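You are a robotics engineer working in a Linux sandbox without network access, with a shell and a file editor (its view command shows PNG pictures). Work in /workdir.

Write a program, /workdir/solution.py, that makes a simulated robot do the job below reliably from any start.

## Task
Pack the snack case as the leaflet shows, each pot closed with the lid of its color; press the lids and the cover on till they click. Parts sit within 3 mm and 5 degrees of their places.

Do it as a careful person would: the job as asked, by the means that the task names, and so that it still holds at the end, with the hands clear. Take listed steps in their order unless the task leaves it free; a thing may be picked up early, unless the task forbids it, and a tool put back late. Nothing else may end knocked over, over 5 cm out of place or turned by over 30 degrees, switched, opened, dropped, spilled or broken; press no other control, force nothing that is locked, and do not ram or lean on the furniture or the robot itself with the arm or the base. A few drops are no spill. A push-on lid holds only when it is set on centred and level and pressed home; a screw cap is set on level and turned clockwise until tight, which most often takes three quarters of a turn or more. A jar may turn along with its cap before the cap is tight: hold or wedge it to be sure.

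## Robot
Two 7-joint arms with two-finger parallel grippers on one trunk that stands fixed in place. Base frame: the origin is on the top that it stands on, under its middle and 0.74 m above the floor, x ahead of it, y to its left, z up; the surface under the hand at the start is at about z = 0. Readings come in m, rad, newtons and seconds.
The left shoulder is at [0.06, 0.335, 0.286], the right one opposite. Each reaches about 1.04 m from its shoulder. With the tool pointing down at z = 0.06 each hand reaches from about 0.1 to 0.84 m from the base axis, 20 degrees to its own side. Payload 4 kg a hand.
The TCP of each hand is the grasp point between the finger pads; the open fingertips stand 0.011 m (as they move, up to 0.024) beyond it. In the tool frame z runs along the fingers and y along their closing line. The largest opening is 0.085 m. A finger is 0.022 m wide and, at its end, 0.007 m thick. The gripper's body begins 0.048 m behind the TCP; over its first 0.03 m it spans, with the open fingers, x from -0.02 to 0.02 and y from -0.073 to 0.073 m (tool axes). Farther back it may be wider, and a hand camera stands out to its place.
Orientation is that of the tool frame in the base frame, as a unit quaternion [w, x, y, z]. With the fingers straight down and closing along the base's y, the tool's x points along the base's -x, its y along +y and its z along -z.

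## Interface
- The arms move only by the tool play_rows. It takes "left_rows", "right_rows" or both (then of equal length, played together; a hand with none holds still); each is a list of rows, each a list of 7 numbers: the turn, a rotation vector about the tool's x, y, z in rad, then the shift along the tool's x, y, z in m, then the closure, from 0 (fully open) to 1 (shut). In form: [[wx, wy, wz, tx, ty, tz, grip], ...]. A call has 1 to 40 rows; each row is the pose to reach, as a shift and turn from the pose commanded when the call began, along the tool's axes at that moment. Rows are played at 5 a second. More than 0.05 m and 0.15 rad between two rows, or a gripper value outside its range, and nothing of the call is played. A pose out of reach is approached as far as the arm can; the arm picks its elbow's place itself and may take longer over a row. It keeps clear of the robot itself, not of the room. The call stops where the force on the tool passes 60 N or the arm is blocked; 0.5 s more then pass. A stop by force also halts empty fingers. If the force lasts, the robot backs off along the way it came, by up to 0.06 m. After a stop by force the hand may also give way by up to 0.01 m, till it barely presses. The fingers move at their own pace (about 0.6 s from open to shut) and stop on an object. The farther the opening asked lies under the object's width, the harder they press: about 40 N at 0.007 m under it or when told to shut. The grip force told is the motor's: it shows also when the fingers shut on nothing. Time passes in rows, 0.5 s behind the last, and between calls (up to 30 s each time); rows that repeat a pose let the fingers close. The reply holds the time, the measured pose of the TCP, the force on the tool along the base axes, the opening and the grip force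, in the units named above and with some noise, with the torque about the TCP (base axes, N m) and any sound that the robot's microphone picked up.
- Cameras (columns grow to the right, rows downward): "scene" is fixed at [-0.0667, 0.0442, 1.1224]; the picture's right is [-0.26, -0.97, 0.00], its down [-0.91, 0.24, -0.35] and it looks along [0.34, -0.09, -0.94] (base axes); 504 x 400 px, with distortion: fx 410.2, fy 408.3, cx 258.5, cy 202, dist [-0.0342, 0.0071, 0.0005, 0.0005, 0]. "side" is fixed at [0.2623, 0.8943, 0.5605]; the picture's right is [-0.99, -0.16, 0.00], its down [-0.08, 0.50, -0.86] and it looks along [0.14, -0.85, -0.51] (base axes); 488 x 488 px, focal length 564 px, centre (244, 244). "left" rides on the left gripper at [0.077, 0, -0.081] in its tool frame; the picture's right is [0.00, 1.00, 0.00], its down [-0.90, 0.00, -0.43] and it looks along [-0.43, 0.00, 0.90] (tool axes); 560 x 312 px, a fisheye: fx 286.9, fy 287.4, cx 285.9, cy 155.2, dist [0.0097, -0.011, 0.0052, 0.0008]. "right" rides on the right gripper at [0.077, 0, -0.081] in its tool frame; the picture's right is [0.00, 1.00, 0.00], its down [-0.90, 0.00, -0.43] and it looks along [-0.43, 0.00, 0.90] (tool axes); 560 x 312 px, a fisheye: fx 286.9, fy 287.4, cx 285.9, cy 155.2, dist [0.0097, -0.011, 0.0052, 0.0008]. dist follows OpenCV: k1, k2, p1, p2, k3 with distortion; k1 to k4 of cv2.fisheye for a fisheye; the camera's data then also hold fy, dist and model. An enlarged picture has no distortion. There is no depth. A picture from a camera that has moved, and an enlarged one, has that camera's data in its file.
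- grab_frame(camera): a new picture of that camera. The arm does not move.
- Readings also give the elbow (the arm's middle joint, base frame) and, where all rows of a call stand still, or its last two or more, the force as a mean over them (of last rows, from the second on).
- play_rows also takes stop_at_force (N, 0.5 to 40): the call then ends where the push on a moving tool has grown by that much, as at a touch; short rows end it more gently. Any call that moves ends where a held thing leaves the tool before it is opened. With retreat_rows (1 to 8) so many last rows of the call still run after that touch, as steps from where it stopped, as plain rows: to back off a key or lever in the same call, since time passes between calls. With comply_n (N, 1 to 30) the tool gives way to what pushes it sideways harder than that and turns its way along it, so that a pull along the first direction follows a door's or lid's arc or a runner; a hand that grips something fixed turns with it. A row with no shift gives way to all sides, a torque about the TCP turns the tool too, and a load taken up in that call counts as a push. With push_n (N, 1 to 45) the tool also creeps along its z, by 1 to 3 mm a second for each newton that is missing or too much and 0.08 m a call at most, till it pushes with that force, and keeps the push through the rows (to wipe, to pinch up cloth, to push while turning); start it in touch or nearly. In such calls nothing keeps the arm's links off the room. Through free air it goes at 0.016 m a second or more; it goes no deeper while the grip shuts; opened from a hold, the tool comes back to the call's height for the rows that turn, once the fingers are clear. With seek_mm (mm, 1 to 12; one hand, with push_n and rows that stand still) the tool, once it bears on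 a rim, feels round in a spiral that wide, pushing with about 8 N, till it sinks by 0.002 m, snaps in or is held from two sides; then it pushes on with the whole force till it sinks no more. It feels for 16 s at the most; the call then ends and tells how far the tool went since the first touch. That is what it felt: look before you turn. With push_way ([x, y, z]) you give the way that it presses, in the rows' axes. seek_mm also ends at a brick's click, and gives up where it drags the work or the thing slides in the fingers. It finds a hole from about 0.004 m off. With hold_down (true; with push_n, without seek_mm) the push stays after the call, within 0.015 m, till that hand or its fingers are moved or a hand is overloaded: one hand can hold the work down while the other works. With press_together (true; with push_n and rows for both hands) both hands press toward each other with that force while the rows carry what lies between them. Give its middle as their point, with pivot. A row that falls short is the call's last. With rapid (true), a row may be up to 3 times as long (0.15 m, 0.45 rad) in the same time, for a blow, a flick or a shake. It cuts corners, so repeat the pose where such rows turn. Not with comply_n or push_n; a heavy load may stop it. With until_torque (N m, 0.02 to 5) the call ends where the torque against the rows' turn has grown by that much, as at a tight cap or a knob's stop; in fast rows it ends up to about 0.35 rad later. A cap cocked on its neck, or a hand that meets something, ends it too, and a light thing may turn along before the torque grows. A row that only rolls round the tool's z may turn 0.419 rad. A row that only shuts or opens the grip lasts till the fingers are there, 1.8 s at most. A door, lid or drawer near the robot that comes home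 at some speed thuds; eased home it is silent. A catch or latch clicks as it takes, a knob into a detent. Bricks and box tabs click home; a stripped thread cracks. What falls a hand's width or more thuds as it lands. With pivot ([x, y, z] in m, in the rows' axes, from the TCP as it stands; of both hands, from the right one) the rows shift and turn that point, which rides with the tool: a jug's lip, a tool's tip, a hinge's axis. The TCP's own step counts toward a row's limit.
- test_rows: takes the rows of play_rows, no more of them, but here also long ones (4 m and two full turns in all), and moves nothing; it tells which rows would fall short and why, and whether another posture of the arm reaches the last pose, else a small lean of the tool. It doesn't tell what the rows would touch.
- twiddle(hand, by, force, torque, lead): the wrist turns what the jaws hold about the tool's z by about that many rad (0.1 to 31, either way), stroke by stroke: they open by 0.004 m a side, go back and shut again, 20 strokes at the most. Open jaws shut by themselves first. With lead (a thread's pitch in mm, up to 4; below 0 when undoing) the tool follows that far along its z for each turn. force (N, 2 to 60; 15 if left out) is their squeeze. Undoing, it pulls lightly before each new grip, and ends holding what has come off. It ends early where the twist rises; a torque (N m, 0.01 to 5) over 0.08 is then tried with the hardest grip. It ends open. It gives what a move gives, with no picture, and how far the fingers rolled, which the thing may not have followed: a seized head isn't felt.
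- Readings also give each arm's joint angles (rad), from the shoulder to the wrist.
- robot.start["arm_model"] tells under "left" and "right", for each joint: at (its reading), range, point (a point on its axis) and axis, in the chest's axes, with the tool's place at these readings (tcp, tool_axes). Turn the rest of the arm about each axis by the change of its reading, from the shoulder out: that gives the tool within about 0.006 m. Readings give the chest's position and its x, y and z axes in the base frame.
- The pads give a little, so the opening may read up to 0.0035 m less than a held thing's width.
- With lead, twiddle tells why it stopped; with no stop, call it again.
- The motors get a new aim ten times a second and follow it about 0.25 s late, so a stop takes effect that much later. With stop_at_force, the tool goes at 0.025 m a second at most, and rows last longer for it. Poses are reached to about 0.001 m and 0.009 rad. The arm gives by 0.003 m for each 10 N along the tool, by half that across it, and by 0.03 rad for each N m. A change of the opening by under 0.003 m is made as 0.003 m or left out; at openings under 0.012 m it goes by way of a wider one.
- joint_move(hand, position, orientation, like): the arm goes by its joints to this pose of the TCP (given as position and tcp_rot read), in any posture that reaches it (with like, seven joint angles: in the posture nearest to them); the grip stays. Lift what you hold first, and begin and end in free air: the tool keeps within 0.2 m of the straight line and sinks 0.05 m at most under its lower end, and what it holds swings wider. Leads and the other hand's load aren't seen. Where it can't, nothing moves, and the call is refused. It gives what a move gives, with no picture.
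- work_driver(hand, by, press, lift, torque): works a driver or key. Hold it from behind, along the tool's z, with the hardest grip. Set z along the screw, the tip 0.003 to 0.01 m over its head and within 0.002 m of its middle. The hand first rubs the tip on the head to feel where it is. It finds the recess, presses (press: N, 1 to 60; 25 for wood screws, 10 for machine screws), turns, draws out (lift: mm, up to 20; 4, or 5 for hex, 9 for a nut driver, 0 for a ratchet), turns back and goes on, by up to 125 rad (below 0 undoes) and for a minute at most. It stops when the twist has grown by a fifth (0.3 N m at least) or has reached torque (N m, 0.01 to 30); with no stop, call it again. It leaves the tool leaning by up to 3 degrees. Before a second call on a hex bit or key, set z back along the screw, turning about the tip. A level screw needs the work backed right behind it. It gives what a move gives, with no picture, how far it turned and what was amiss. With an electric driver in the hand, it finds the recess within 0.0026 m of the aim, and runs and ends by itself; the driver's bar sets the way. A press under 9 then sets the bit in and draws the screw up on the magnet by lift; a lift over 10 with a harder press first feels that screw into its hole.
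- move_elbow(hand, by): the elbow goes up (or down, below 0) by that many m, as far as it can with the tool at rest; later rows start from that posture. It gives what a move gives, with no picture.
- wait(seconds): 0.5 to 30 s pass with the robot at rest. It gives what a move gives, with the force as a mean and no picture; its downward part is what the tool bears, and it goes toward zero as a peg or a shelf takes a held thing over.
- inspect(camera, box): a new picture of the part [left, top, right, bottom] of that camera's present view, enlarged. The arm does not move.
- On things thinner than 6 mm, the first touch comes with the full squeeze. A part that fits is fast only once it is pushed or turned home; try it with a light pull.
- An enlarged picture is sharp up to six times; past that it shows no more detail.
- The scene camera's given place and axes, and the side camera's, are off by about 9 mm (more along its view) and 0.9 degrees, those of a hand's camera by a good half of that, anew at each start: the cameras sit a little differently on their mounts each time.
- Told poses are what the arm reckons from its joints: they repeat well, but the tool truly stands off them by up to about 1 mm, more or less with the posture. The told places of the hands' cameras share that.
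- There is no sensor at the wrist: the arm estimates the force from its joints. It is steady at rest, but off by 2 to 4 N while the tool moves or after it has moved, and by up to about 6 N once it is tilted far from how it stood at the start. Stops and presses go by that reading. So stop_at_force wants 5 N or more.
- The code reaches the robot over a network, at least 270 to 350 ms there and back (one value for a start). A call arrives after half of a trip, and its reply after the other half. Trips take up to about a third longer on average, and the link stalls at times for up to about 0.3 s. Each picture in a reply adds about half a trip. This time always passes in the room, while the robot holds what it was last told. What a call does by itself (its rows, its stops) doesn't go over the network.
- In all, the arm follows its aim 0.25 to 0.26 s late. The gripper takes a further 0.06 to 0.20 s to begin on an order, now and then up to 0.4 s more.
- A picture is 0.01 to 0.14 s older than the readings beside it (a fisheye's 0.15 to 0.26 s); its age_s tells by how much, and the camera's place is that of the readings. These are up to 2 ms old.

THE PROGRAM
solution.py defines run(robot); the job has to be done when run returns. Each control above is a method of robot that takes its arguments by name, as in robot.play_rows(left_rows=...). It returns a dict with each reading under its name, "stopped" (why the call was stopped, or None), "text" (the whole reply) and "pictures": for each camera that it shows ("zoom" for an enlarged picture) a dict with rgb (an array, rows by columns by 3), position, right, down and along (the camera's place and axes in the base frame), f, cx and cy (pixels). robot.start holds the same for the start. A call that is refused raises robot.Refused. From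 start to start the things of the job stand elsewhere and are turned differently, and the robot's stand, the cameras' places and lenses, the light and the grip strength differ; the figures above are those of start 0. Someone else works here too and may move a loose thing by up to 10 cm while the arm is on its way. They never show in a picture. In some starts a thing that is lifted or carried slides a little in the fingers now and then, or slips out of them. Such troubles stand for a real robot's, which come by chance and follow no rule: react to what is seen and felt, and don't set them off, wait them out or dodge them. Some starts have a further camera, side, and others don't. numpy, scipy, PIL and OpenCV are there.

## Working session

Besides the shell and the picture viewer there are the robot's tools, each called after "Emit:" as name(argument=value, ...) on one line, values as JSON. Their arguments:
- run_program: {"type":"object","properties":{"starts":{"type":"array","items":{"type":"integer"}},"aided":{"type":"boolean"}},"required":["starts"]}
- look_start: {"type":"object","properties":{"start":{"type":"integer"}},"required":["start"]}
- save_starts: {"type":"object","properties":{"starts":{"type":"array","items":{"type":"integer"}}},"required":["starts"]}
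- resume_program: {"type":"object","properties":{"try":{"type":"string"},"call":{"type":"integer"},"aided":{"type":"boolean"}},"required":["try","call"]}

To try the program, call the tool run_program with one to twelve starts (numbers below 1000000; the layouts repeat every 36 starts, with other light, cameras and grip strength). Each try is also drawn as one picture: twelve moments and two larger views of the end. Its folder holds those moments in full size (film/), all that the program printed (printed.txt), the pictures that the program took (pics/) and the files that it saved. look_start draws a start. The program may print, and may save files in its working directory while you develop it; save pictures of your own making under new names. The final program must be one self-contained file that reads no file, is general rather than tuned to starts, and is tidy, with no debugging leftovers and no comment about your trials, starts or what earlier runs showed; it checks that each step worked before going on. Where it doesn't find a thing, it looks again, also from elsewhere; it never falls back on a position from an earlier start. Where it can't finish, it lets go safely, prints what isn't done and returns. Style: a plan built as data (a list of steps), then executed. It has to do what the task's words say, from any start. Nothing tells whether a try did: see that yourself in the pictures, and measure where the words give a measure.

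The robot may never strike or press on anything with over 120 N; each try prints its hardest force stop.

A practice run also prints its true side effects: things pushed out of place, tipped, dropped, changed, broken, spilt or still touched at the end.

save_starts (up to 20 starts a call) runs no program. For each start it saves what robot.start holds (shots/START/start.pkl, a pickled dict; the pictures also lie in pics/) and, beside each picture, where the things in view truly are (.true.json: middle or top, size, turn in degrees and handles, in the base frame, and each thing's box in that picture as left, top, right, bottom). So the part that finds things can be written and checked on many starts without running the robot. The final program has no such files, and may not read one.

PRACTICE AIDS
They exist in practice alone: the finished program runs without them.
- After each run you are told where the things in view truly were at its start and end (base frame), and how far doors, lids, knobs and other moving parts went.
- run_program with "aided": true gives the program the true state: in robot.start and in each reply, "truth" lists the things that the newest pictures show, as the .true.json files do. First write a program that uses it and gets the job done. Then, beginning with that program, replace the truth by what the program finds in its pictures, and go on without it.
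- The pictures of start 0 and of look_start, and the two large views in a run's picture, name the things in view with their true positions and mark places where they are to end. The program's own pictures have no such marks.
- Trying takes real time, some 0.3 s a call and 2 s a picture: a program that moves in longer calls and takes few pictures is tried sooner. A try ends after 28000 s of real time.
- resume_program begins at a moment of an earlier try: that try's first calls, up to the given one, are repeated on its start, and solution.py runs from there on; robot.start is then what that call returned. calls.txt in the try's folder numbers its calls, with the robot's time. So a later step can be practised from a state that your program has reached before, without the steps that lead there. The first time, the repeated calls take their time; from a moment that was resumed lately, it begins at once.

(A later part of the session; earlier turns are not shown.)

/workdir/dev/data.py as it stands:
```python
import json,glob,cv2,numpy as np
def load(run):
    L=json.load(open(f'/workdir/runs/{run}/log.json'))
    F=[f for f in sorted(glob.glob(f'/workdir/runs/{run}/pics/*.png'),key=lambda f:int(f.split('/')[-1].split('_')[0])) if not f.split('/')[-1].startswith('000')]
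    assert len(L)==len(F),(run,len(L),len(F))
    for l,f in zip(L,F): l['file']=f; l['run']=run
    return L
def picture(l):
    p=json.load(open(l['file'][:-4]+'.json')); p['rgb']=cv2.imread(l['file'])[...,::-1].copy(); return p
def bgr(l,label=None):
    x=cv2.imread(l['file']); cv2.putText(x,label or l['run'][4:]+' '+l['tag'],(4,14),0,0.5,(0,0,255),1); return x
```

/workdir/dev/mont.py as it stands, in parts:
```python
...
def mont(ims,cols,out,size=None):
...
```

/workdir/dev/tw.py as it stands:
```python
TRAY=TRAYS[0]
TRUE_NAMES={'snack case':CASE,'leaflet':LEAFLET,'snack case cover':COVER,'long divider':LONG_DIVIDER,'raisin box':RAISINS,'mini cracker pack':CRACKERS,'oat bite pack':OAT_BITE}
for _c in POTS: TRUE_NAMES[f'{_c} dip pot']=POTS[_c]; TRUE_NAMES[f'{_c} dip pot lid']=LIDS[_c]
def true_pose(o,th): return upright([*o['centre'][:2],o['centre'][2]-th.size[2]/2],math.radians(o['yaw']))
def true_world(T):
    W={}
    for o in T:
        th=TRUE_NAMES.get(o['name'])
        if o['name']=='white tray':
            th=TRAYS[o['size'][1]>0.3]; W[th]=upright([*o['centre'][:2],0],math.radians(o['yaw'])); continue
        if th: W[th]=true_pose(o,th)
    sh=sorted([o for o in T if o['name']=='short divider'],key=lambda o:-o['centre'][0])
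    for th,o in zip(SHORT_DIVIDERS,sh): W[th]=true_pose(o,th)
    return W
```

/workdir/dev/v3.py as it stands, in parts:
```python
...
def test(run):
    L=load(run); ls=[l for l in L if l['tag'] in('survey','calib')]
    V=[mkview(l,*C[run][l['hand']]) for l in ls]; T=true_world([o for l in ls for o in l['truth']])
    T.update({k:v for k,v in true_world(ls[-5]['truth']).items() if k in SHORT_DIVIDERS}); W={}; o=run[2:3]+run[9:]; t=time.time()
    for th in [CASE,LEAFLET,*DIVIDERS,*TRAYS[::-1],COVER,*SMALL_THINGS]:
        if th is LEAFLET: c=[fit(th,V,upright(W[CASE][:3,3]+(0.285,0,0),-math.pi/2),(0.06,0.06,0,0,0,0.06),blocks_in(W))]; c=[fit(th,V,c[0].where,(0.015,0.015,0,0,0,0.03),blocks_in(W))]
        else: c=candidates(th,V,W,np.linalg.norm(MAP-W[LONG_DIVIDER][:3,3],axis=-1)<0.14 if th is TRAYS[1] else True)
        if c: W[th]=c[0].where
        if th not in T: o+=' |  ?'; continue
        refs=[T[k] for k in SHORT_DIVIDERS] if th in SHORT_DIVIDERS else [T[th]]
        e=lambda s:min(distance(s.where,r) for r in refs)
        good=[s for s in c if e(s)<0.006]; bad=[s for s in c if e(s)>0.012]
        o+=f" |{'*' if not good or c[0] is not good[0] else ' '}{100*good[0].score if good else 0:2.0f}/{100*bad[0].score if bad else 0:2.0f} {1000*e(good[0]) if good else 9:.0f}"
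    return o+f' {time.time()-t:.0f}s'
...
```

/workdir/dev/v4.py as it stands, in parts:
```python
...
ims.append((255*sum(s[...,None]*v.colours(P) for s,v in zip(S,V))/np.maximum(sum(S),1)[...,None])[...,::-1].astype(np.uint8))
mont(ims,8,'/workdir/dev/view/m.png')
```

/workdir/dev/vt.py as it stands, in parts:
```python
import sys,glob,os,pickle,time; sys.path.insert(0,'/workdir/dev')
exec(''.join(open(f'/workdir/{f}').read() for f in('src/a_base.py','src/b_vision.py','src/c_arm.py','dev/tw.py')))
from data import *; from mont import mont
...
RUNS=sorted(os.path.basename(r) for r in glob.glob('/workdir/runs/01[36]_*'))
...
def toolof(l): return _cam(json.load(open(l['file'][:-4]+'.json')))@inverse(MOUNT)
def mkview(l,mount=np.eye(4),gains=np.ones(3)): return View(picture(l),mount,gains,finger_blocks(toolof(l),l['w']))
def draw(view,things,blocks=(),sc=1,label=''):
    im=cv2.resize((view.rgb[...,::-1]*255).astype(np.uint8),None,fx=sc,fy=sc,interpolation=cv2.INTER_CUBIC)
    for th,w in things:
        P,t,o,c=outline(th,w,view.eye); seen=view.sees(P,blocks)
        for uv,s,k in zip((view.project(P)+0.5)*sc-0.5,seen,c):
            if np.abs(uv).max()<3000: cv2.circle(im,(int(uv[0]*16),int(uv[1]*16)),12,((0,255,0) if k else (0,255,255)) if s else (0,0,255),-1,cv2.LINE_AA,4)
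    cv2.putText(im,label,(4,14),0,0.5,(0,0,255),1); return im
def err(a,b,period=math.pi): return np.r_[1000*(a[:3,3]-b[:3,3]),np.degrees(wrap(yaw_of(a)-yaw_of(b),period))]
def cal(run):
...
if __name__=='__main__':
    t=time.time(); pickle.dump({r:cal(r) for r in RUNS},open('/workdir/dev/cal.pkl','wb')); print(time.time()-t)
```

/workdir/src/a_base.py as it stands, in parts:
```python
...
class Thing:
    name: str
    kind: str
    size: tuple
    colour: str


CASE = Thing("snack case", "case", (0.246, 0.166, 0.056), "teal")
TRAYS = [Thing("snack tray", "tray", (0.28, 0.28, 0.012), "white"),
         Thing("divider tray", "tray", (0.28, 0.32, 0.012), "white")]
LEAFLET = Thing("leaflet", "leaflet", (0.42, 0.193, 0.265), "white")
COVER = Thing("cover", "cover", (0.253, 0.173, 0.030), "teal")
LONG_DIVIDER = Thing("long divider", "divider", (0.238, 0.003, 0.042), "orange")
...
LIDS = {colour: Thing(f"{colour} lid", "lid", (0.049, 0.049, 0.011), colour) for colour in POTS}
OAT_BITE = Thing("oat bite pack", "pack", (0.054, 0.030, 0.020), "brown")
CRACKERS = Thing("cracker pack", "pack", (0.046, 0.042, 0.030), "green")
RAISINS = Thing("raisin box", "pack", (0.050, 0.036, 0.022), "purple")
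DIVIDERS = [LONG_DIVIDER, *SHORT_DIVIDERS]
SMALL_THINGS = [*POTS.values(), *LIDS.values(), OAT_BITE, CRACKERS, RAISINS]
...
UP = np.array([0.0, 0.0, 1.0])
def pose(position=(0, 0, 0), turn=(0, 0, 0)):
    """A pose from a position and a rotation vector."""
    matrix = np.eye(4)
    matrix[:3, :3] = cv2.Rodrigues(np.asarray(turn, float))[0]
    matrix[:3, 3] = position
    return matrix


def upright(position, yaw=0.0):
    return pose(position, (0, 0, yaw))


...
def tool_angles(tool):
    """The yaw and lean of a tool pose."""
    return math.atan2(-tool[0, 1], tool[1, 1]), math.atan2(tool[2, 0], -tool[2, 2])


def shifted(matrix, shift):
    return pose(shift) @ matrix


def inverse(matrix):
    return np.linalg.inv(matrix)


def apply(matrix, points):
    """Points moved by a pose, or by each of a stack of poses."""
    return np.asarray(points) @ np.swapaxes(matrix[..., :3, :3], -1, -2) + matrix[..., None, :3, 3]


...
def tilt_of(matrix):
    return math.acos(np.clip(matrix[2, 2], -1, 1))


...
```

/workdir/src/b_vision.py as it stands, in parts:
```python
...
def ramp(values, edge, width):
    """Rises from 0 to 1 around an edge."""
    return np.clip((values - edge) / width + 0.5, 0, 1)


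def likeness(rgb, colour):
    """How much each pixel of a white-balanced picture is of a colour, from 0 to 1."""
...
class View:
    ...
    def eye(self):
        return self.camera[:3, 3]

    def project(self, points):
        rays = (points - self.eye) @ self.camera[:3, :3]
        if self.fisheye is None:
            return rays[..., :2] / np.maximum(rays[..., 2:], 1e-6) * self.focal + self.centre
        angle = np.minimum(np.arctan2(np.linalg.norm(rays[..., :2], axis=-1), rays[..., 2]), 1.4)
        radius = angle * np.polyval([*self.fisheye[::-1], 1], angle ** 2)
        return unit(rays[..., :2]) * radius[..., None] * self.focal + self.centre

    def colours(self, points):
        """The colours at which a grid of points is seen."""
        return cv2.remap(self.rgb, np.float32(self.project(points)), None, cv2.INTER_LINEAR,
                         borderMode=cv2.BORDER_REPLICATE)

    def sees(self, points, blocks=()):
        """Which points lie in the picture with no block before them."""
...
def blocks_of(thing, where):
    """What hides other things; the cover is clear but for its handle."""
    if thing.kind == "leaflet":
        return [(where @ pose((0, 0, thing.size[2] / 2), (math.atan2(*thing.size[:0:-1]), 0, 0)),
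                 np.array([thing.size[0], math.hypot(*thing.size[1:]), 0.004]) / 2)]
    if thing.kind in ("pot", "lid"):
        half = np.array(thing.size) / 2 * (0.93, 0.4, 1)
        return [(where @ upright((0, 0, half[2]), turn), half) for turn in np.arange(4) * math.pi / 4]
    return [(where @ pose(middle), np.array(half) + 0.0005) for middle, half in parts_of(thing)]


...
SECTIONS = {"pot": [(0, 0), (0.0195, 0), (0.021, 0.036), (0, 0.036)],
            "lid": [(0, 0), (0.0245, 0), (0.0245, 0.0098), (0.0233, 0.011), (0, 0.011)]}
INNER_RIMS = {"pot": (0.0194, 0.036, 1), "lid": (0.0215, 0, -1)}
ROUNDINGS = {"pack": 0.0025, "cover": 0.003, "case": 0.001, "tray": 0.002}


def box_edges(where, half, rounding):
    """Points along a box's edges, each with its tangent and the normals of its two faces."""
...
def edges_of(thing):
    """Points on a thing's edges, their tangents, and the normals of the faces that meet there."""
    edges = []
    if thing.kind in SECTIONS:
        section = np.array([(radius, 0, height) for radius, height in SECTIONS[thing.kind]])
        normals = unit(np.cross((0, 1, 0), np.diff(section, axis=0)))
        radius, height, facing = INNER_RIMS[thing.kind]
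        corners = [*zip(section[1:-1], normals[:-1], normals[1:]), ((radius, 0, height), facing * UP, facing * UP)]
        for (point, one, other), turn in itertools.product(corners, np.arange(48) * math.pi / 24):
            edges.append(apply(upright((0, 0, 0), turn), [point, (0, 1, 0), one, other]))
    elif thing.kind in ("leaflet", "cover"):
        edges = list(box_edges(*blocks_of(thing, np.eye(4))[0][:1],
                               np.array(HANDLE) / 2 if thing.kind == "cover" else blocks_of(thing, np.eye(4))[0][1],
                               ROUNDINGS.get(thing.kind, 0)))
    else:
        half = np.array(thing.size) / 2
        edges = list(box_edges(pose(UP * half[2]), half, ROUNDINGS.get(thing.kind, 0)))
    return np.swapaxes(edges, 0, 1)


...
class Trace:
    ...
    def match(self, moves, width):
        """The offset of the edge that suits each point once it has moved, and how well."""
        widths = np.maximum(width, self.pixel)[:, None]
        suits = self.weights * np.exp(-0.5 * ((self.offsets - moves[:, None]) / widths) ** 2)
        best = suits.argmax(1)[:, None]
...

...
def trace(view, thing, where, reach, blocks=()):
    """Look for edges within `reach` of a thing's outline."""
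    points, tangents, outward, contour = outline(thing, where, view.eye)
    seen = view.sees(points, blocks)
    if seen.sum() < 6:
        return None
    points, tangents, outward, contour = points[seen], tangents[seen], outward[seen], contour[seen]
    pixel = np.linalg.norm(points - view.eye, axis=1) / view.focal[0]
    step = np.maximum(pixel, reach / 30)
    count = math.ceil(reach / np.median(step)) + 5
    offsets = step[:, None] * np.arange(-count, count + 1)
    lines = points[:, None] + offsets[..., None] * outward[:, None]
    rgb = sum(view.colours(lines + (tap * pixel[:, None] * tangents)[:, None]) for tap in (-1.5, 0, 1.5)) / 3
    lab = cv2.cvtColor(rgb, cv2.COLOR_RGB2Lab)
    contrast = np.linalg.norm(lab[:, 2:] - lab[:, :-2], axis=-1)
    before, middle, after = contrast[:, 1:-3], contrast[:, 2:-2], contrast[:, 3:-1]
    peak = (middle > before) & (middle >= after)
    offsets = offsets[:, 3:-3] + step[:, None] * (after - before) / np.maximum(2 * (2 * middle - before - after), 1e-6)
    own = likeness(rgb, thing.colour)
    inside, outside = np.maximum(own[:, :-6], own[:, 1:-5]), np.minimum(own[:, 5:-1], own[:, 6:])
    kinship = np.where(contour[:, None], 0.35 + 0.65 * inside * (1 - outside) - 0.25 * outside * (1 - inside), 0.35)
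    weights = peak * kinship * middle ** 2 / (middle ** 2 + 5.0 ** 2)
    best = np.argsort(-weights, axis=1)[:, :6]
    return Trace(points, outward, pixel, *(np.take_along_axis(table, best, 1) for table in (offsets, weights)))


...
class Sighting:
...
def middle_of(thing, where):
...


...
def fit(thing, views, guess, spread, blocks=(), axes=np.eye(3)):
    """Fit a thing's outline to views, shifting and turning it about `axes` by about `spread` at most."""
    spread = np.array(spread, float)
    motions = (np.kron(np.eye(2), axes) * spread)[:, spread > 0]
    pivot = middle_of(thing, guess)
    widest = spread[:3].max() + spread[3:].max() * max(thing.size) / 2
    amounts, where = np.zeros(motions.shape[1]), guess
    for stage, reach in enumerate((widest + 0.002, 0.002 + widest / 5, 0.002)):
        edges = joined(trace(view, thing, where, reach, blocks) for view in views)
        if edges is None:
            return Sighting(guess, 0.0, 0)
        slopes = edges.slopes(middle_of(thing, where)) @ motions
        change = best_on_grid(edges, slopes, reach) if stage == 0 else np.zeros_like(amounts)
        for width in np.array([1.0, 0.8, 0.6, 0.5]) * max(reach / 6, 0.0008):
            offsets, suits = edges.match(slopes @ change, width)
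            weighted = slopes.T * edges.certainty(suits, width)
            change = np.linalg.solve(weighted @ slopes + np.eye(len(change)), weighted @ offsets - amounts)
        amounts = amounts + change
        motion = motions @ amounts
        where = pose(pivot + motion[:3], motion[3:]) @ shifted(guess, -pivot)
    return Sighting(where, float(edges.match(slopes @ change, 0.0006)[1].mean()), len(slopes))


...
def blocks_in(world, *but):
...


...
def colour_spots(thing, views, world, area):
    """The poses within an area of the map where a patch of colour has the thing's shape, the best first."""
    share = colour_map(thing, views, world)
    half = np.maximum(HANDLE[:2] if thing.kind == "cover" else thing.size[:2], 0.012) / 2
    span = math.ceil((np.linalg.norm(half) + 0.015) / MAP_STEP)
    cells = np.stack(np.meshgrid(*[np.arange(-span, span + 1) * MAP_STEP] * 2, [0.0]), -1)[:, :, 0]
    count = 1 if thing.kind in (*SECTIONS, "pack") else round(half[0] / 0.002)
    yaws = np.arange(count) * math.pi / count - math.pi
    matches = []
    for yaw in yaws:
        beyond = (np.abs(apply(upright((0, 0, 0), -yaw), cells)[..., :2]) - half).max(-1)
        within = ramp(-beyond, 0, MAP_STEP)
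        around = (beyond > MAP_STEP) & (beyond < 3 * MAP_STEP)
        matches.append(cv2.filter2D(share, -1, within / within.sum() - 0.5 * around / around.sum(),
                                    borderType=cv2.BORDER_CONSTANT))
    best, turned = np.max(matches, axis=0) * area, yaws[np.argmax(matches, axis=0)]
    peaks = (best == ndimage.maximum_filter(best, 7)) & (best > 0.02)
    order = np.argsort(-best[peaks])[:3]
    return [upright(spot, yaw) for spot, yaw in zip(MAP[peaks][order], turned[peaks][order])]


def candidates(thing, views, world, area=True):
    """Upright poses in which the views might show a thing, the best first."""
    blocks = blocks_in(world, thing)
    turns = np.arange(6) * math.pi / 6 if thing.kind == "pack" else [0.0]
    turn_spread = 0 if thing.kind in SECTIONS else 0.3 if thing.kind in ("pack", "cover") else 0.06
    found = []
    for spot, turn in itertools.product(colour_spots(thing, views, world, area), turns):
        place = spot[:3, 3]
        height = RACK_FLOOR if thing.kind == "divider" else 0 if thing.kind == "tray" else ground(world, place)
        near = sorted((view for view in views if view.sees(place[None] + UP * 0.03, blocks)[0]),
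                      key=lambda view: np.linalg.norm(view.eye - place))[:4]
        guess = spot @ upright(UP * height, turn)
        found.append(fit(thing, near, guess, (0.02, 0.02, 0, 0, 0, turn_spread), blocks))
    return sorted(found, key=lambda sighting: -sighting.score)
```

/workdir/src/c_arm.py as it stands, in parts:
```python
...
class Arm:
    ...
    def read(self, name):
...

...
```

```bash
cd /workdir/dev && cat > v5.py <<'E'
from vt import *
C=pickle.load(open('/workdir/dev/cal.pkl','rb'))
ims=[]
def crop(v,th,w,others,label,h=45):
    uv=v.project(middle_of(th,w)[None])[0].astype(int); im=draw(v,[(th,x) for x in others],sc=3); im=cv2.copyMakeBorder(im,3*h,3*h,3*h,3*h,0)
    im=im[3*uv[1]:3*uv[1]+6*h,3*uv[0]:3*uv[0]+6*h].copy(); cv2.putText(im,label,(4,14),0,0.45,(0,0,255),1); return im
for run in RUNS[:10]:
    L=load(run); ls=[l for l in L if l['tag'] in('survey','calib')]
    V=[mkview(l,*C[run][l['hand']]) for l in ls]; T=true_world([o for l in ls for o in l['truth']])
    th=LEAFLET; c=fit(th,V,upright(T[CASE][:3,3]+(0.285,0,0),-math.pi/2),(0.06,0.06,0,0,0,0.06),blocks_of(CASE,T[CASE])); c=fit(th,V,c.where,(0.015,0.015,0,0,0,0.03),blocks_of(CASE,T[CASE]))
    print(run,err(c.where,T[th]),round(c.score,2),T[th][:2,3]*1000)
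    for r,th in(('013_start1',OAT_BITE),('013_start1',CRACKERS),('013_start11',CRACKERS),('013_start7',OAT_BITE)):
        if r!=run: continue
        W={k:v for k,v in T.items() if k not in(OAT_BITE,CRACKERS,RAISINS)}; bl=blocks_in(W)
        print('   ',th.name,[err(s,T[th])[:2] for s in colour_spots(th,V,W,True)],[(err(s.where,T[th]),round(s.score,2)) for s in candidates(th,V,W)[:3]])
        p=T[th][:3,3]; near=sorted((v for v in V if v.sees(p[None]+UP*0.03,bl)[0]),key=lambda v:np.linalg.norm(v.eye-p))[:3]
        ims+=[crop(v,th,T[th],[T[th]],run[4:]+f' {fit(th,[v],T[th],(.003,.003,0,0,0,.03),bl).score:.2f}') for v in near]
mont(ims,6,'/workdir/dev/view/m.png')
E
python3 v5.py
```

```text
013_start1 [ 5.1  5.7 -0.5  0.3] 0.44 [637. -84.]
    oat bite pack [array([  24., -491.]), array([  24., -526.]), array([ 529., -421.])] [(array([ 529.8, -406.9,    0. ,  -57.8]), 0.25), (array([ 529.8, -407. ,    0. ,  -56.9]), 0.25), (array([ 542.3, -408.1,    0. ,  -57.7]), 0.23)]
    cracker pack [array([6., 5.]), array([-114., -520.]), array([-114., -510.])] [(array([-4.8, -7.4,  0. ,  2.3]), 0.21), (array([  4.7,  11. ,   0. , -44.7]), 0.2), (array([  5.2,  10.8,   0. , -44.6]), 0.19)]
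013_start10 [ 4.6  3.3 -0.5 -0.2] 0.39 [634. -56.]
013_start11 [  4.2 -11.2  -0.5  -0.2] 0.46 [636. -24.]
    cracker pack [array([ 0., -4.]), array([  20., -359.]), array([  65., -364.])] [(array([  3.3, -17.1,   0. ,   1.2]), 0.21), (array([  4. , -19.3,   0. ,  88.8]), 0.2), (array([ 11.4, -28. ,   0. ,  -0.2]), 0.2)]
013_start3 [ 5.7  7.1 -0.5  0. ] 0.48 [641. -79.]
013_start4 [ 4.2  3.4 -0.5 -0.2] 0.47 [ 643. -178.]
013_start5 [ 4.3  5.1 -0.5 -0.6] 0.41 [638.  -2.]
013_start6 [ 3.1 -0.8 -0.5 -0.1] 0.45 [635.  10.]
013_start7 [ 5.2  7.3 -0.5 -0.1] 0.49 [ 637. -114.]
    oat bite pack [array([-331., -765.]), array([-331., -805.]), array([-1., -5.])] [(array([ 0.4, -0.9,  0. , -0.4]), 0.45), (array([ 0.4, -0.9,  0. , -0.8]), 0.44), (array([-339.6, -769.6,    5. ,  -86.9]), 0.21)]
013_start8 [ 4.3  0.3 -0.5  0.1] 0.36 [593. -18.]
013_start9 [ 3.7 -0.8 -0.5 -0.3] 0.45 [640.  12.]
```

View /workdir/dev/view/m.png

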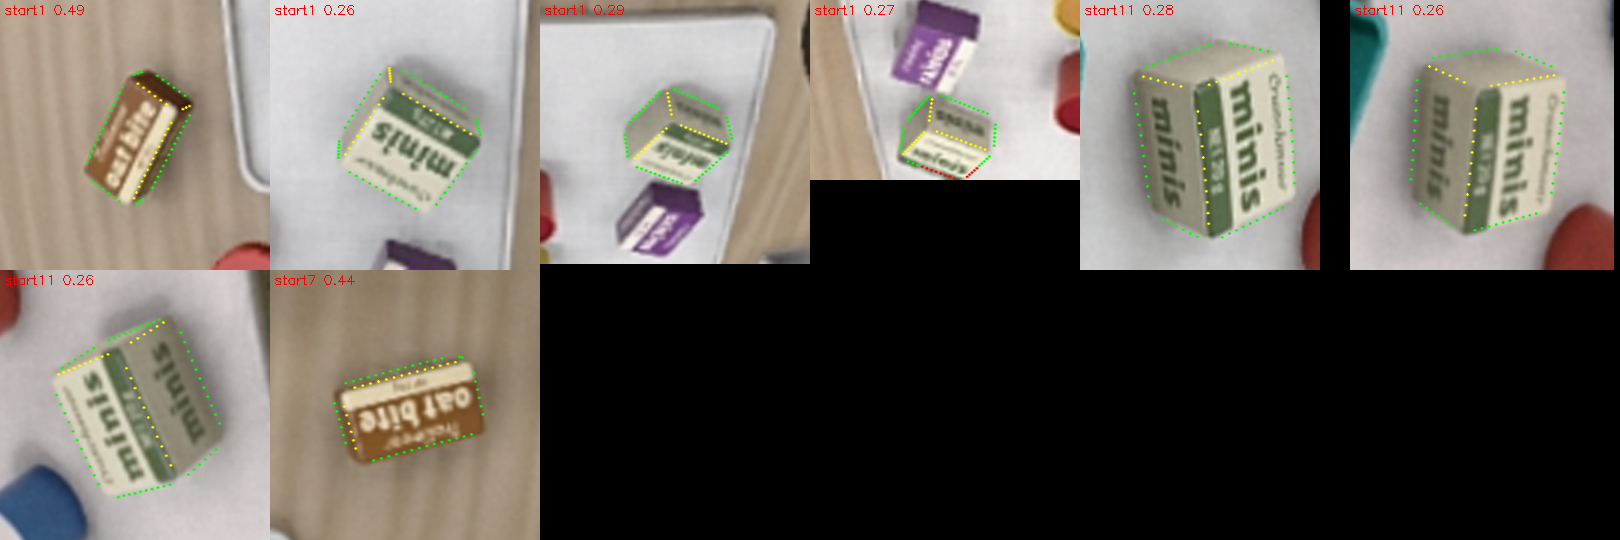

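```bash
cd /workdir/dev && cat > v6.py <<'E'
from vt import *
C=pickle.load(open('/workdir/dev/cal.pkl','rb'))
ims=[]
for th in (OAT_BITE,CRACKERS,RAISINS):
    A=[]
    for run in RUNS:
        for l in load(run):
            if l['tag']!=f'hover {th.name} zoom': continue
            v=mkview(l,*C[run][l['hand']]); T=true_world(l['truth'])
            w=fit(th,[v],T[th],(.003,.003,0,0,0,.03)).where
            G=np.stack(np.meshgrid(np.arange(-150,150)*.0002,-np.arange(-130,130)*.0002,[th.size[2]]),-1)[:,:,0]
            A.append(v.colours(apply(w,G)))
    m=np.median(A,0).astype(np.float32); ims.append((m[...,::-1]*255).astype(np.uint8))
    prof=m[:,60:240].mean((1,2)); g=np.abs(np.diff(prof)); print(th.name,[round(-(i+.5-130)*.2,1) for i in np.argsort(-g)[:8]])
    y={OAT_BITE:-11.5,CRACKERS:18,RAISINS:-14.5}[th]; r=int(130-y/.2)
    print(' cream hsv',np.array([cv2.cvtColor(np.median(a[r-3:r+3,55:75].reshape(-1,3),0)[None,None],cv2.COLOR_RGB2HSV)[0,0]*(1,100,100) for a in A]).round().astype(int).T.tolist())
mont(ims,3,'/workdir/dev/view/m.png')
E
python3 v6.py
```

```text
oat bite pack [np.float64(-7.5), np.float64(-7.7), np.float64(-14.3), np.float64(-14.5), np.float64(14.7), np.float64(-5.3), np.float64(1.9), np.float64(7.1)]
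 cream hsv [[41, 41, 83, 39, 71, 44, 43, 43, 40, 44, 43, 40, 113, 64, 42, 43], [23, 24, 4, 25, 10, 21, 20, 22, 23, 20, 22, 24, 1, 10, 21, 22], [75, 71, 97, 74, 82, 72, 78, 88, 77, 90, 79, 71, 100, 80, 81, 83]]
cracker pack [np.float64(-11.1), np.float64(-20.7), np.float64(-6.9), np.float64(-20.5), np.float64(20.5), np.float64(1.5), np.float64(-10.9), np.float64(10.9)]
 cream hsv [[50, 55, 49, 48, 39, 50, 38, 53, 49, 47, 54, 50, 38, 49, 39], [10, 13, 9, 14, 17, 12, 16, 11, 13, 15, 8, 9, 17, 12, 16], [69, 76, 80, 75, 75, 68, 80, 71, 85, 67, 73, 90, 68, 82, 75]]
raisin box [np.float64(-9.3), np.float64(-9.5), np.float64(-17.9), np.float64(-18.1), np.float64(-5.9), np.float64(1.5), np.float64(-5.7), np.float64(17.7)]
 cream hsv [[44, 47, 44, 78, 42, 43, 40, 35, 34, 46, 43, 38, 58, 45, 44, 43, 35], [10, 10, 10, 5, 9, 10, 11, 14, 14, 9, 10, 16, 8, 10, 9, 10, 14], [68, 71, 78, 85, 75, 79, 86, 73, 80, 81, 90, 62, 78, 84, 75, 81, 82]]
```

View /workdir/dev/view/m.png

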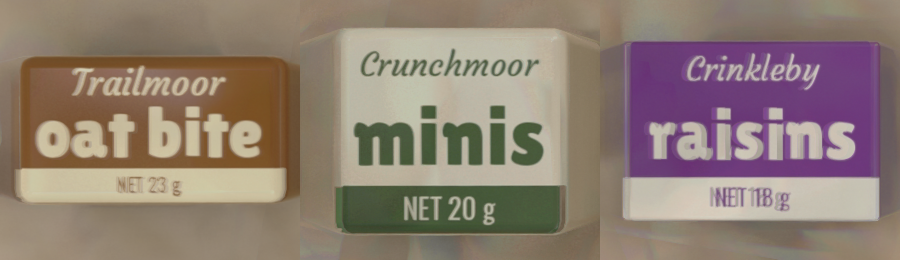

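```bash
cd /workdir && python3 - <<'E'
s=open('src/a_base.py').read()
s=s.replace("    colour: str\n","    colour: str\n    rounding: float = 0.0   # of its edges\n")
s=s.replace('(0.246, 0.166, 0.056), "teal")','(0.246, 0.166, 0.056), "teal", 0.001)').replace('0.012), "white")','0.012), "white", 0.002)')
s=s.replace('0.030), "teal")','0.030), "teal", 0.003)').replace('"brown")','"brown", 0.0025)').replace('"green")','"green", 0.0025)').replace('"purple")','"purple", 0.0006)')
open('src/a_base.py','w').write(s)
s=open('src/b_vision.py').read()
s=s.replace('ROUNDINGS = {"pack": 0.0025, "cover": 0.003, "case": 0.001, "tray": 0.002}\n','')
a=s.index('    elif thing.kind in ("leaflet", "cover"):'); b=s.index('    return np.swapaxes(edges')
s=s[:a]+'''    elif thing.kind in ("case", "tray"):
        edges = list(box_edges(pose(UP * thing.size[2] / 2), np.array(thing.size) / 2, thing.rounding))
    else:
        edges = list(box_edges(*blocks_of(thing, np.eye(4))[0], thing.rounding))
'''+s[b:]
s=s.replace("np.array(half) + 0.0005) for middle","np.array(half)) for middle")
s=s.replace("ROUNDINGS.get(thing.kind, 0)","thing.rounding")
s=s.replace('''    kinship = np.where(contour[:, None], 0.35 + 0.65 * inside * (1 - outside) - 0.25 * outside * (1 - inside), 0.35)
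''','''    if thing.kind == "pack":
        kinship = np.where(contour[:, None], 0.7 - 0.5 * outside, 0.4)
    else:
        kinship = 0.35 + contour[:, None] * (0.65 * inside * (1 - outside) - 0.25 * outside * (1 - inside))
''')
s=s.replace('''    return Sighting(where, float(edges.match(slopes @ change, 0.0006)[1].mean()), len(slopes))
''','''    suits = edges.match(slopes @ change, 0.0006)[1]
    thirds = np.digitize(apply(inverse(where), edges.points)[:, 0] / thing.size[0], (-1 / 6, 1 / 6))
    weakest = min([suits[thirds == third].mean() for third in range(3) if np.sum(thirds == third) > 12] + [1])
    return Sighting(where, (suits.mean() + min(weakest, suits.mean())) / 2, len(suits))
''')
s=s.replace("order = np.argsort(-best[peaks])[:3]",'order = np.argsort(-best[peaks])[:6 if thing.kind == "pack" else 3]')
s=s.replace('''def candidates(thing''','''def read_print(pack, views, sighting):
    """Turn a pack's pose so that its band lies along -y; without its colour it scores nothing."""
    strips = np.stack(np.meshgrid(np.linspace(-0.4, 0.4, 9), (-0.42, -0.33, 0.33, 0.42), [1.0]), -1)[:, :, 0]
    points = apply(sighting.where, strips * pack.size)
    shares = [likeness(view.colours(points), pack.colour).reshape(2, -1).mean(1)
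              for view in views if view.sees(points).mean() > 0.7]
    band, head = np.mean(shares or [(0, 0)], axis=0)
    turned = (band > head) != (pack is CRACKERS)
    return Sighting(sighting.where @ upright((0, 0, 0), math.pi * turned),
                    sighting.score * ramp(abs(band - head), 0.1, 0.2), sighting.points)


def candidates(thing''')
s=s.replace('''        found.append(fit(thing, near, guess, (0.02, 0.02, 0, 0, 0, turn_spread), blocks))
''','''        sighting = fit(thing, near, guess, (0.02, 0.02, 0, 0, 0, turn_spread), blocks)
        found.append(read_print(thing, near, sighting) if thing.kind == "pack" else sighting)
''')
open('src/b_vision.py','w').write(s)
s=open('dev/v3.py').read()
s=s.replace("good=[s for s in c if e(s)<0.006]; bad=[s for s in c if e(s)>0.012]","yok=lambda s:th.kind!='pack' or abs(err(s.where,T[th],2*math.pi)[3])<10\n        good=[s for s in c if e(s)<(0.006 if th is not LEAFLET else 0.02) and yok(s)]; bad=[s for s in c if e(s)>0.012 or not yok(s)]")
open('dev/v3.py','w').write(s)
E
cd dev; OMP_NUM_THREADS=1 python3 v3.py
```

```text
case leaf long s1 s2 trayR trayL cover potB Y R lidB Y R oat crack rais
31 | 81/ 7 2 | 39/ 0 8 | 43/24 2 | 50/ 0 1 | 50/ 0 1 | 52/ 0 2 | 45/14 1 | 53/29 1 | 40/17 1 | 36/19 2 | 38/10 1 | 41/10 0 | 47/ 0 1 | 50/ 0 0 | 51/20 0 | 34/20 0 | 41/19 2 14s
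310 | 84/ 7 2 | 37/ 0 6 | 35/23 1 | 44/19 2 | 51/ 0 2 | 47/ 0 2 | 46/ 7 1 | 46/22 2 | 31/17 1 | 33/12 2 | 40/14 1 | 43/ 9 1 | 41/ 0 1 | 42/ 0 1 | 29/15 1 | 38/20 1 | 49/13 1 14s
311 | 64/ 7 1 | 43/43 12 | 48/21 2 | 49/13 1 | 46/16 0 | 48/ 0 1 | 50/ 8 2 | 63/29 1 | 31/13 3 | 38/11 1 | 32/14 2 | 48/10 2 | 36/12 1 | 42/18 0 | 47/22 2 | 31/19 0 | 46/27 3 13s
33 | 77/ 7 1 | 43/ 0 9 | 43/20 1 | 42/16 0 | 39/16 0 | 53/ 0 1 | 52/ 6 1 | 52/31 1 | 35/14 1 | 32/16 0 | 42/16 0 | 48/10 1 | 42/14 0 | 44/ 0 1 | 42/19 1 | 41/17 0 | 40/21 1 14s
34 | 80/ 7 1 | 41/ 0 5 | 48/23 0 | 52/15 1 | 46/15 1 | 60/29 1 | 54/ 4 2 | 57/21 0 | 43/15 2 | 33/16 1 | 40/14 2 | 51/10 2 | 50/ 6 2 | 47/ 0 2 | 46/16 2 | 33/23 2 | 50/20 1 14s
35 | 85/ 8 2 | 38/ 0 7 | 47/22 1 | 45/12 1 | 49/ 0 1 | 49/ 0 0 | 49/ 8 1 |*56/91 0 | 27/11 4 | 46/14 3 | 31/13 2 | 46/11 3 | 42/12 2 | 42/16 1 | 35/24 1 | 33/25 2 | 41/31 2 14s
36 | 76/ 7 0 | 39/ 0 3 | 46/22 2 | 44/16 2 | 43/16 2 | 64/ 0 2 | 57/ 8 1 | 60/12 1 | 35/ 9 1 | 35/18 3 | 42/22 2 | 46/ 9 2 | 50/11 1 | 48/ 7 2 | 48/30 2 | 37/24 3 | 46/24 0 13s
37 | 90/ 8 1 | 41/ 0 9 | 39/22 1 | 45/ 8 1 | 45/10 1 | 49/ 0 1 | 58/ 8 3 | 50/27 2 | 36/16 2 | 37/17 1 | 44/19 0 | 52/10 0 | 43/19 0 | 50/15 1 | 39/20 1 | 41/31 2 | 42/10 1 13s
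38 | 84/ 6 1 | 29/ 0 4 | 32/15 2 | 42/15 2 | 33/32 3 | 39/ 0 1 | 44/ 5 3 | 44/16 1 | 31/19 3 | 34/10 2 | 34/17 1 | 46/ 6 2 | 41/18 1 | 40/ 7 1 | 34/25 1 | 33/19 2 | 41/18 1 13s
39 | 89/ 7 1 | 40/ 0 4 | 44/23 2 | 43/ 0 1 | 40/ 8 2 | 48/ 0 1 | 55/ 7 4 | 58/20 1 | 44/16 1 | 32/19 2 | 32/21 2 | 42/ 9 2 | 44/14 2 | 42/ 6 2 | 34/21 2 | 36/16 2 | 46/14 1 13s
612 | 71/ 8 1 | 39/ 0 6 | 51/26 1 | 47/17 1 | 47/19 1 | 53/ 0 1 | 56/17 2 | 55/25 1 | 34/12 3 | 33/20 1 | 40/25 1 | 40/11 0 | 44/ 3 1 | 44/ 6 1 | 42/17 1 | 36/18 1 | 40/18 1 13s
613 | 79/ 7 1 | 37/ 0 10 | 40/21 1 | 44/12 1 | 40/12 2 | 44/ 0 2 | 59/ 5 2 | 58/20 1 | 32/13 2 | 35/17 0 | 39/15 0 | 44/ 9 0 | 45/ 5 1 | 50/ 0 1 | 41/15 2 | 35/22 1 | 42/22 0 13s
```

```bash
cd /workdir/dev && cat > v7.py <<'E'
from vt import *
C=pickle.load(open('/workdir/dev/cal.pkl','rb'))
NAMES={t.name:t for t in [*SMALL_THINGS,COVER]}
def one(run):
    rng=np.random.default_rng(1); L=load(run); R=[]
    for i,l in enumerate(L):
        stage,_,name=l['tag'].partition(' ')
        if name not in NAMES or stage not in('hover','down','held','done'): continue
        th=NAMES[name]; T=true_world(l['truth']); 
        if th not in T: continue
        o=[o for o in l['truth'] if TRUE_NAMES.get(o['name']) is th][0]
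        if o['tilt']>2: continue
        v=mkview(l,*C[run][l['hand']]); z=mkview(L[i+1],*C[run][l['hand']]) if 'zoom' in L[i+1]['tag'] else None
        tool=toolof(l); bl=blocks_in(T,th,LEAFLET); per=2*math.pi if th.kind=='pack' else math.pi
        ref=T[th]
        if stage in('held','done') and CASE in T:
            c=fit(CASE,[v],T[CASE],(.005,.005,.001,0,0,.02),blocks_of(th,T[th])); ref=c.where@inverse(T[CASE])@T[th]
            R.append((stage,'case','p',run,err(c.where,T[CASE]),c.score,c.points))
            T={k:(c.where@inverse(T[CASE])@w) for k,w in T.items()}; bl=blocks_in(T,th,LEAFLET)
        for tag,vs in(('p',[v]),('z',[z])):
            if vs[0] is None: continue
            if stage=='held':
                d=rng.uniform(-1,1,3)*(.008,0,.008); s=fit(th,vs,shifted(ref,tool[:3,:3]@d),(.014,.001,.014,0,.12,0.02*(th.kind in('pack','cover'))),bl,tool[:3,:3])
            else:
                d=rng.uniform(-1,1,3)*(.005,.005,0); s=fit(th,vs,shifted(ref,d),(.01,.01,0,0,0,0 if th.kind in SECTIONS else .1),bl)
            e=err(s.where,ref); e[3]*=th.kind not in SECTIONS
            if stage=='held': e[:3]=tool[:3,:3].T@e[:3]; e[3]=math.degrees(tilt_of(s.where))
            else: e[:3]=upright((0,0,0),tool_angles(tool)[0])[:3,:3].T@e[:3]
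            R.append((stage,th.name if th.kind=='pack' else th.kind,tag,run+' '+name,e,s.score,s.points))
    return R
if __name__=='__main__':
    from multiprocessing import Pool
    R=sum(Pool(2).map(one,RUNS),[]); pickle.dump(R,open('/tmp/R.pkl','wb'))
    for k in sorted({r[:3] for r in R}):
        rr=[r for r in R if r[:3]==k]; E=np.array([r[4] for r in rr]); S=np.array([r[5] for r in rr]); bad=np.linalg.norm(E[:,:3],axis=1)>3.5
        print(f'{k[0]:5s} {k[1][:7]:7s} {k[2]} n{len(rr):3d} mean',E[~bad].mean(0),'sd',E[~bad].std(0),f'score {S.min():.2f}/{np.median(S):.2f} pts {min(r[6] for r in rr)} bad {bad.sum()}',[r[3][2:3]+r[3][9:18] for r,b in zip(rr,bad) if b][:3])
E
OMP_NUM_THREADS=1 python3 v7.py
```

```text
done  case    p n161 mean [ 0.4 -0.3 -0.2 -0.1] sd [1.  1.1 0.5 0.4] score 0.26/0.71 pts 41 bad 13 ['31', '34', '35']
done  cover   p n 16 mean [ 0.5 -0.1  0.   0.1] sd [0.3 0.1 0.  0.1] score 0.64/0.81 pts 35 bad 3 ['31 cover', '34 cover', '64 cover']
done  cover   z n 16 mean [0.5 0.1 0.  0.1] sd [0.5 0.2 0.  0.1] score 0.61/0.79 pts 35 bad 0 []
done  cracker p n 15 mean [ 0.4 -0.   0.   0. ] sd [0.7 0.6 0.  0.5] score 0.37/0.46 pts 43 bad 0 []
done  cracker z n 15 mean [0.4 0.1 0.  0.1] sd [0.7 0.5 0.  0.4] score 0.33/0.51 pts 42 bad 0 []
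done  lid     p n 48 mean [-0.2 -0.1  0.   0. ] sd [1.  0.8 0.  0. ] score 0.28/0.36 pts 96 bad 0 []
done  lid     z n 48 mean [-0.3  0.1  0.   0. ] sd [0.9 0.9 0.  0. ] score 0.37/0.44 pts 96 bad 0 []
done  oat bit p n 16 mean [-1.8  0.4  0.   0.5] sd [1.2 0.6 0.  0.3] score 0.42/0.52 pts 34 bad 1 ['37 oat bit']
done  oat bit z n 16 mean [-1.4  0.5  0.   0.3] sd [1.3 0.7 0.  0.3] score 0.45/0.51 pts 34 bad 1 ['310 oat bi']
done  pot     p n 51 mean [ 0.1 -0.2  0.   0. ] sd [1.  0.9 0.  0. ] score 0.25/0.35 pts 107 bad 1 ['64 blue po']
done  pot     z n 51 mean [ 0.2 -0.1  0.   0. ] sd [0.9 0.9 0.  0. ] score 0.36/0.42 pts 107 bad 2 ['64 blue po', '69 blue po']
done  raisin  p n 15 mean [-0.9 -0.1  0.  -0.3] sd [1.6 0.6 0.  0.5] score 0.48/0.56 pts 52 bad 0 []
done  raisin  z n 15 mean [-0.9  0.1  0.  -0.3] sd [1.6 0.6 0.  0.5] score 0.51/0.55 pts 52 bad 0 []
down  cover   p n 18 mean [0.6 0.5 0.  0.1] sd [0.4 0.8 0.  0.3] score 0.66/0.81 pts 37 bad 0 []
down  cracker p n 15 mean [ 0.3 -0.1  0.   0. ] sd [0.9 0.9 0.  0.3] score 0.37/0.44 pts 64 bad 0 []
down  lid     p n 52 mean [-0.2 -0.3  0.   0. ] sd [0.9 0.8 0.  0. ] score 0.31/0.46 pts 45 bad 0 []
down  oat bit p n 16 mean [ 0.4  0.2  0.  -0.2] sd [0.7 0.8 0.  0.6] score 0.24/0.39 pts 41 bad 3 ['34 oat bit', '39 oat bit', '64 oat bit']
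down  pot     p n 58 mean [0.5 0.  0.  0. ] sd [0.9 0.9 0.  0. ] score 0.28/0.45 pts 28 bad 0 []
down  raisin  p n 17 mean [ 0.4 -0.2  0.   0.1] sd [0.8 0.8 0.  0.3] score 0.46/0.56 pts 68 bad 0 []
held  case    p n165 mean [ 0.4 -0.3 -0.1 -0.1] sd [1.1 1.1 0.5 0.4] score 0.32/0.63 pts 33 bad 19 ['31', '310', '34']
held  cover   p n 16 mean [-1.2 -0.5  1.5  0.7] sd [0.8 0.4 0.6 0.4] score 0.45/0.69 pts 16 bad 3 ['34 cover', '36 cover', '38 cover']
held  cover   z n 16 mean [-1.1 -0.4  1.2  0.6] sd [1.1 0.4 1.  0.6] score 0.51/0.77 pts 16 bad 1 ['39 cover']
held  cracker p n 15 mean [-0.8 -0.3  0.3  2.6] sd [1.1 0.6 1.  0.9] score 0.40/0.44 pts 40 bad 1 ['66 cracker']
held  cracker z n 15 mean [-1.  -0.3  0.8  2.2] sd [0.7 0.4 0.7 1.9] score 0.27/0.43 pts 44 bad 4 ['34 cracker', '39 cracker', '61 cracker']
held  lid     p n 50 mean [ 1.  -0.  -0.5  1.7] sd [1.  1.  1.  2.7] score 0.28/0.41 pts 93 bad 3 ['34 yellow ', '35 red lid', '613 blue l']
held  lid     z n 50 mean [ 0.7  0.  -0.4  1.4] sd [1.1 1.  1.  2.3] score 0.28/0.43 pts 90 bad 2 ['35 red lid', '613 blue l']
held  oat bit p n 16 mean [-0.3  0.6  2.8  4.4] sd [0.2 0.1 0.6 0.3] score 0.39/0.49 pts 30 bad 14 ['31 oat bit', '35 oat bit', '36 oat bit']
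held  oat bit z n 16 mean [0.2 0.2 2.1 5.2] sd [0.4 0.5 1.5 2. ] score 0.41/0.51 pts 27 bad 12 ['35 oat bit', '36 oat bit', '37 oat bit']
held  pot     p n 52 mean [-0.7 -0.2  0.6  0.7] sd [1.2 0.9 0.8 0.3] score 0.29/0.45 pts 96 bad 7 ['31 red pot', '34 yellow ', '34 red pot']
held  pot     z n 52 mean [-0.7 -0.1  0.4  0.7] sd [1.2 0.9 0.8 0.3] score 0.30/0.48 pts 95 bad 4 ['31 red pot', '34 yellow ', '612 yellow']
held  raisin  p n 16 mean [ 0.2 -0.3  1.1  0.9] sd [2.  1.  0.4 0.4] score 0.54/0.56 pts 48 bad 1 ['66 raisin ']
held  raisin  z n 16 mean [ 0.1 -0.2  0.9  1. ] sd [1.9 0.8 0.4 0.3] score 0.56/0.57 pts 47 bad 1 ['66 raisin ']
hover cover   p n 18 mean [0.2 0.5 0.  0.2] sd [0.4 0.8 0.  0.3] score 0.66/0.81 pts 35 bad 0 []
hover cover   z n 18 mean [0.4 0.8 0.  0.2] sd [0.4 0.8 0.  0.3] score 0.65/0.80 pts 35 bad 0 []
hover cracker p n 15 mean [ 0.2 -0.   0.  -0.1] sd [0.7 1.1 0.  0.5] score 0.35/0.41 pts 52 bad 0 []
hover cracker z n 15 mean [0.4 0.1 0.  0. ] sd [0.7 1.  0.  0.3] score 0.40/0.49 pts 52 bad 0 []
hover lid     p n 52 mean [-0.1 -0.3  0.   0. ] sd [0.9 0.8 0.  0. ] score 0.34/0.43 pts 96 bad 0 []
hover lid     z n 52 mean [-0.  -0.2  0.   0. ] sd [0.9 0.8 0.  0. ] score 0.34/0.43 pts 96 bad 0 []
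hover oat bit p n 16 mean [ 0.3  0.1  0.  -0.2] sd [0.8 0.6 0.  0.3] score 0.40/0.47 pts 46 bad 0 []
hover oat bit z n 16 mean [ 0.3  0.2  0.  -0.1] sd [0.8 0.6 0.  0.3] score 0.41/0.45 pts 46 bad 1 ['613 oat bi']
hover pot     p n 58 mean [0.3 0.  0.  0. ] sd [1.  0.9 0.  0. ] score 0.28/0.40 pts 107 bad 0 []
hover pot     z n 58 mean [0.4 0.1 0.  0. ] sd [0.9 0.9 0.  0. ] score 0.39/0.46 pts 107 bad 0 []
hover raisin  p n 17 mean [ 0.1 -0.3  0.   0. ] sd [0.7 0.7 0.  0.2] score 0.45/0.55 pts 63 bad 0 []
hover raisin  z n 17 mean [ 0.2 -0.2  0.   0. ] sd [0.7 0.7 0.  0.3] score 0.47/0.54 pts 63 bad 0 []
```

```bash
cd /workdir/dev && cat > v8.py <<'E'
from vt import *
C=pickle.load(open('/workdir/dev/cal.pkl','rb')); ims=[]; n={}
for run in RUNS[:8]:
    L=load(run)
    for i,l in enumerate(L):
        stage,_,name=l['tag'].partition(' '); th={t.name:t for t in SMALL_THINGS}.get(name)
        if stage not in('held','done') or not th: continue
        T=true_world(l['truth']); v=mkview(l,*C[run][l['hand']]); tool=toolof(l)
        if CASE not in T or th not in T: continue
        c=fit(CASE,[v],T[CASE],(.005,.005,.001,0,0,.02),blocks_of(th,T[th])); e=err(c.where,T[CASE])
        if np.linalg.norm(e[:3])>3.5 and n.get('c',0)<6 and n.get(run,0)<1: n['c']=n.get('c',0)+1; n[run]=1; ims.append(draw(v,[(CASE,c.where)],blocks_of(th,T[th]),label=f'{run[4:]} {l["tag"]} {e}'))
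        if th is OAT_BITE and stage=='held' and n.get('o',0)<3:
            n['o']=n.get('o',0)+1; s=fit(th,[v],T[th],(.014,.001,.014,0,.12,0.02),(),tool[:3,:3]); ims.append(draw(v,[(th,s.where)],sc=2,label='')[312:,280:840].copy()); cv2.putText(ims[-1],f'{err(s.where,T[th])} {math.degrees(tilt_of(s.where)):.0f}',(4,14),0,0.5,(0,0,255),1)
mont(ims,3,'/workdir/dev/view/m.png')
E
python3 v8.py
```

```text
(no output)
```

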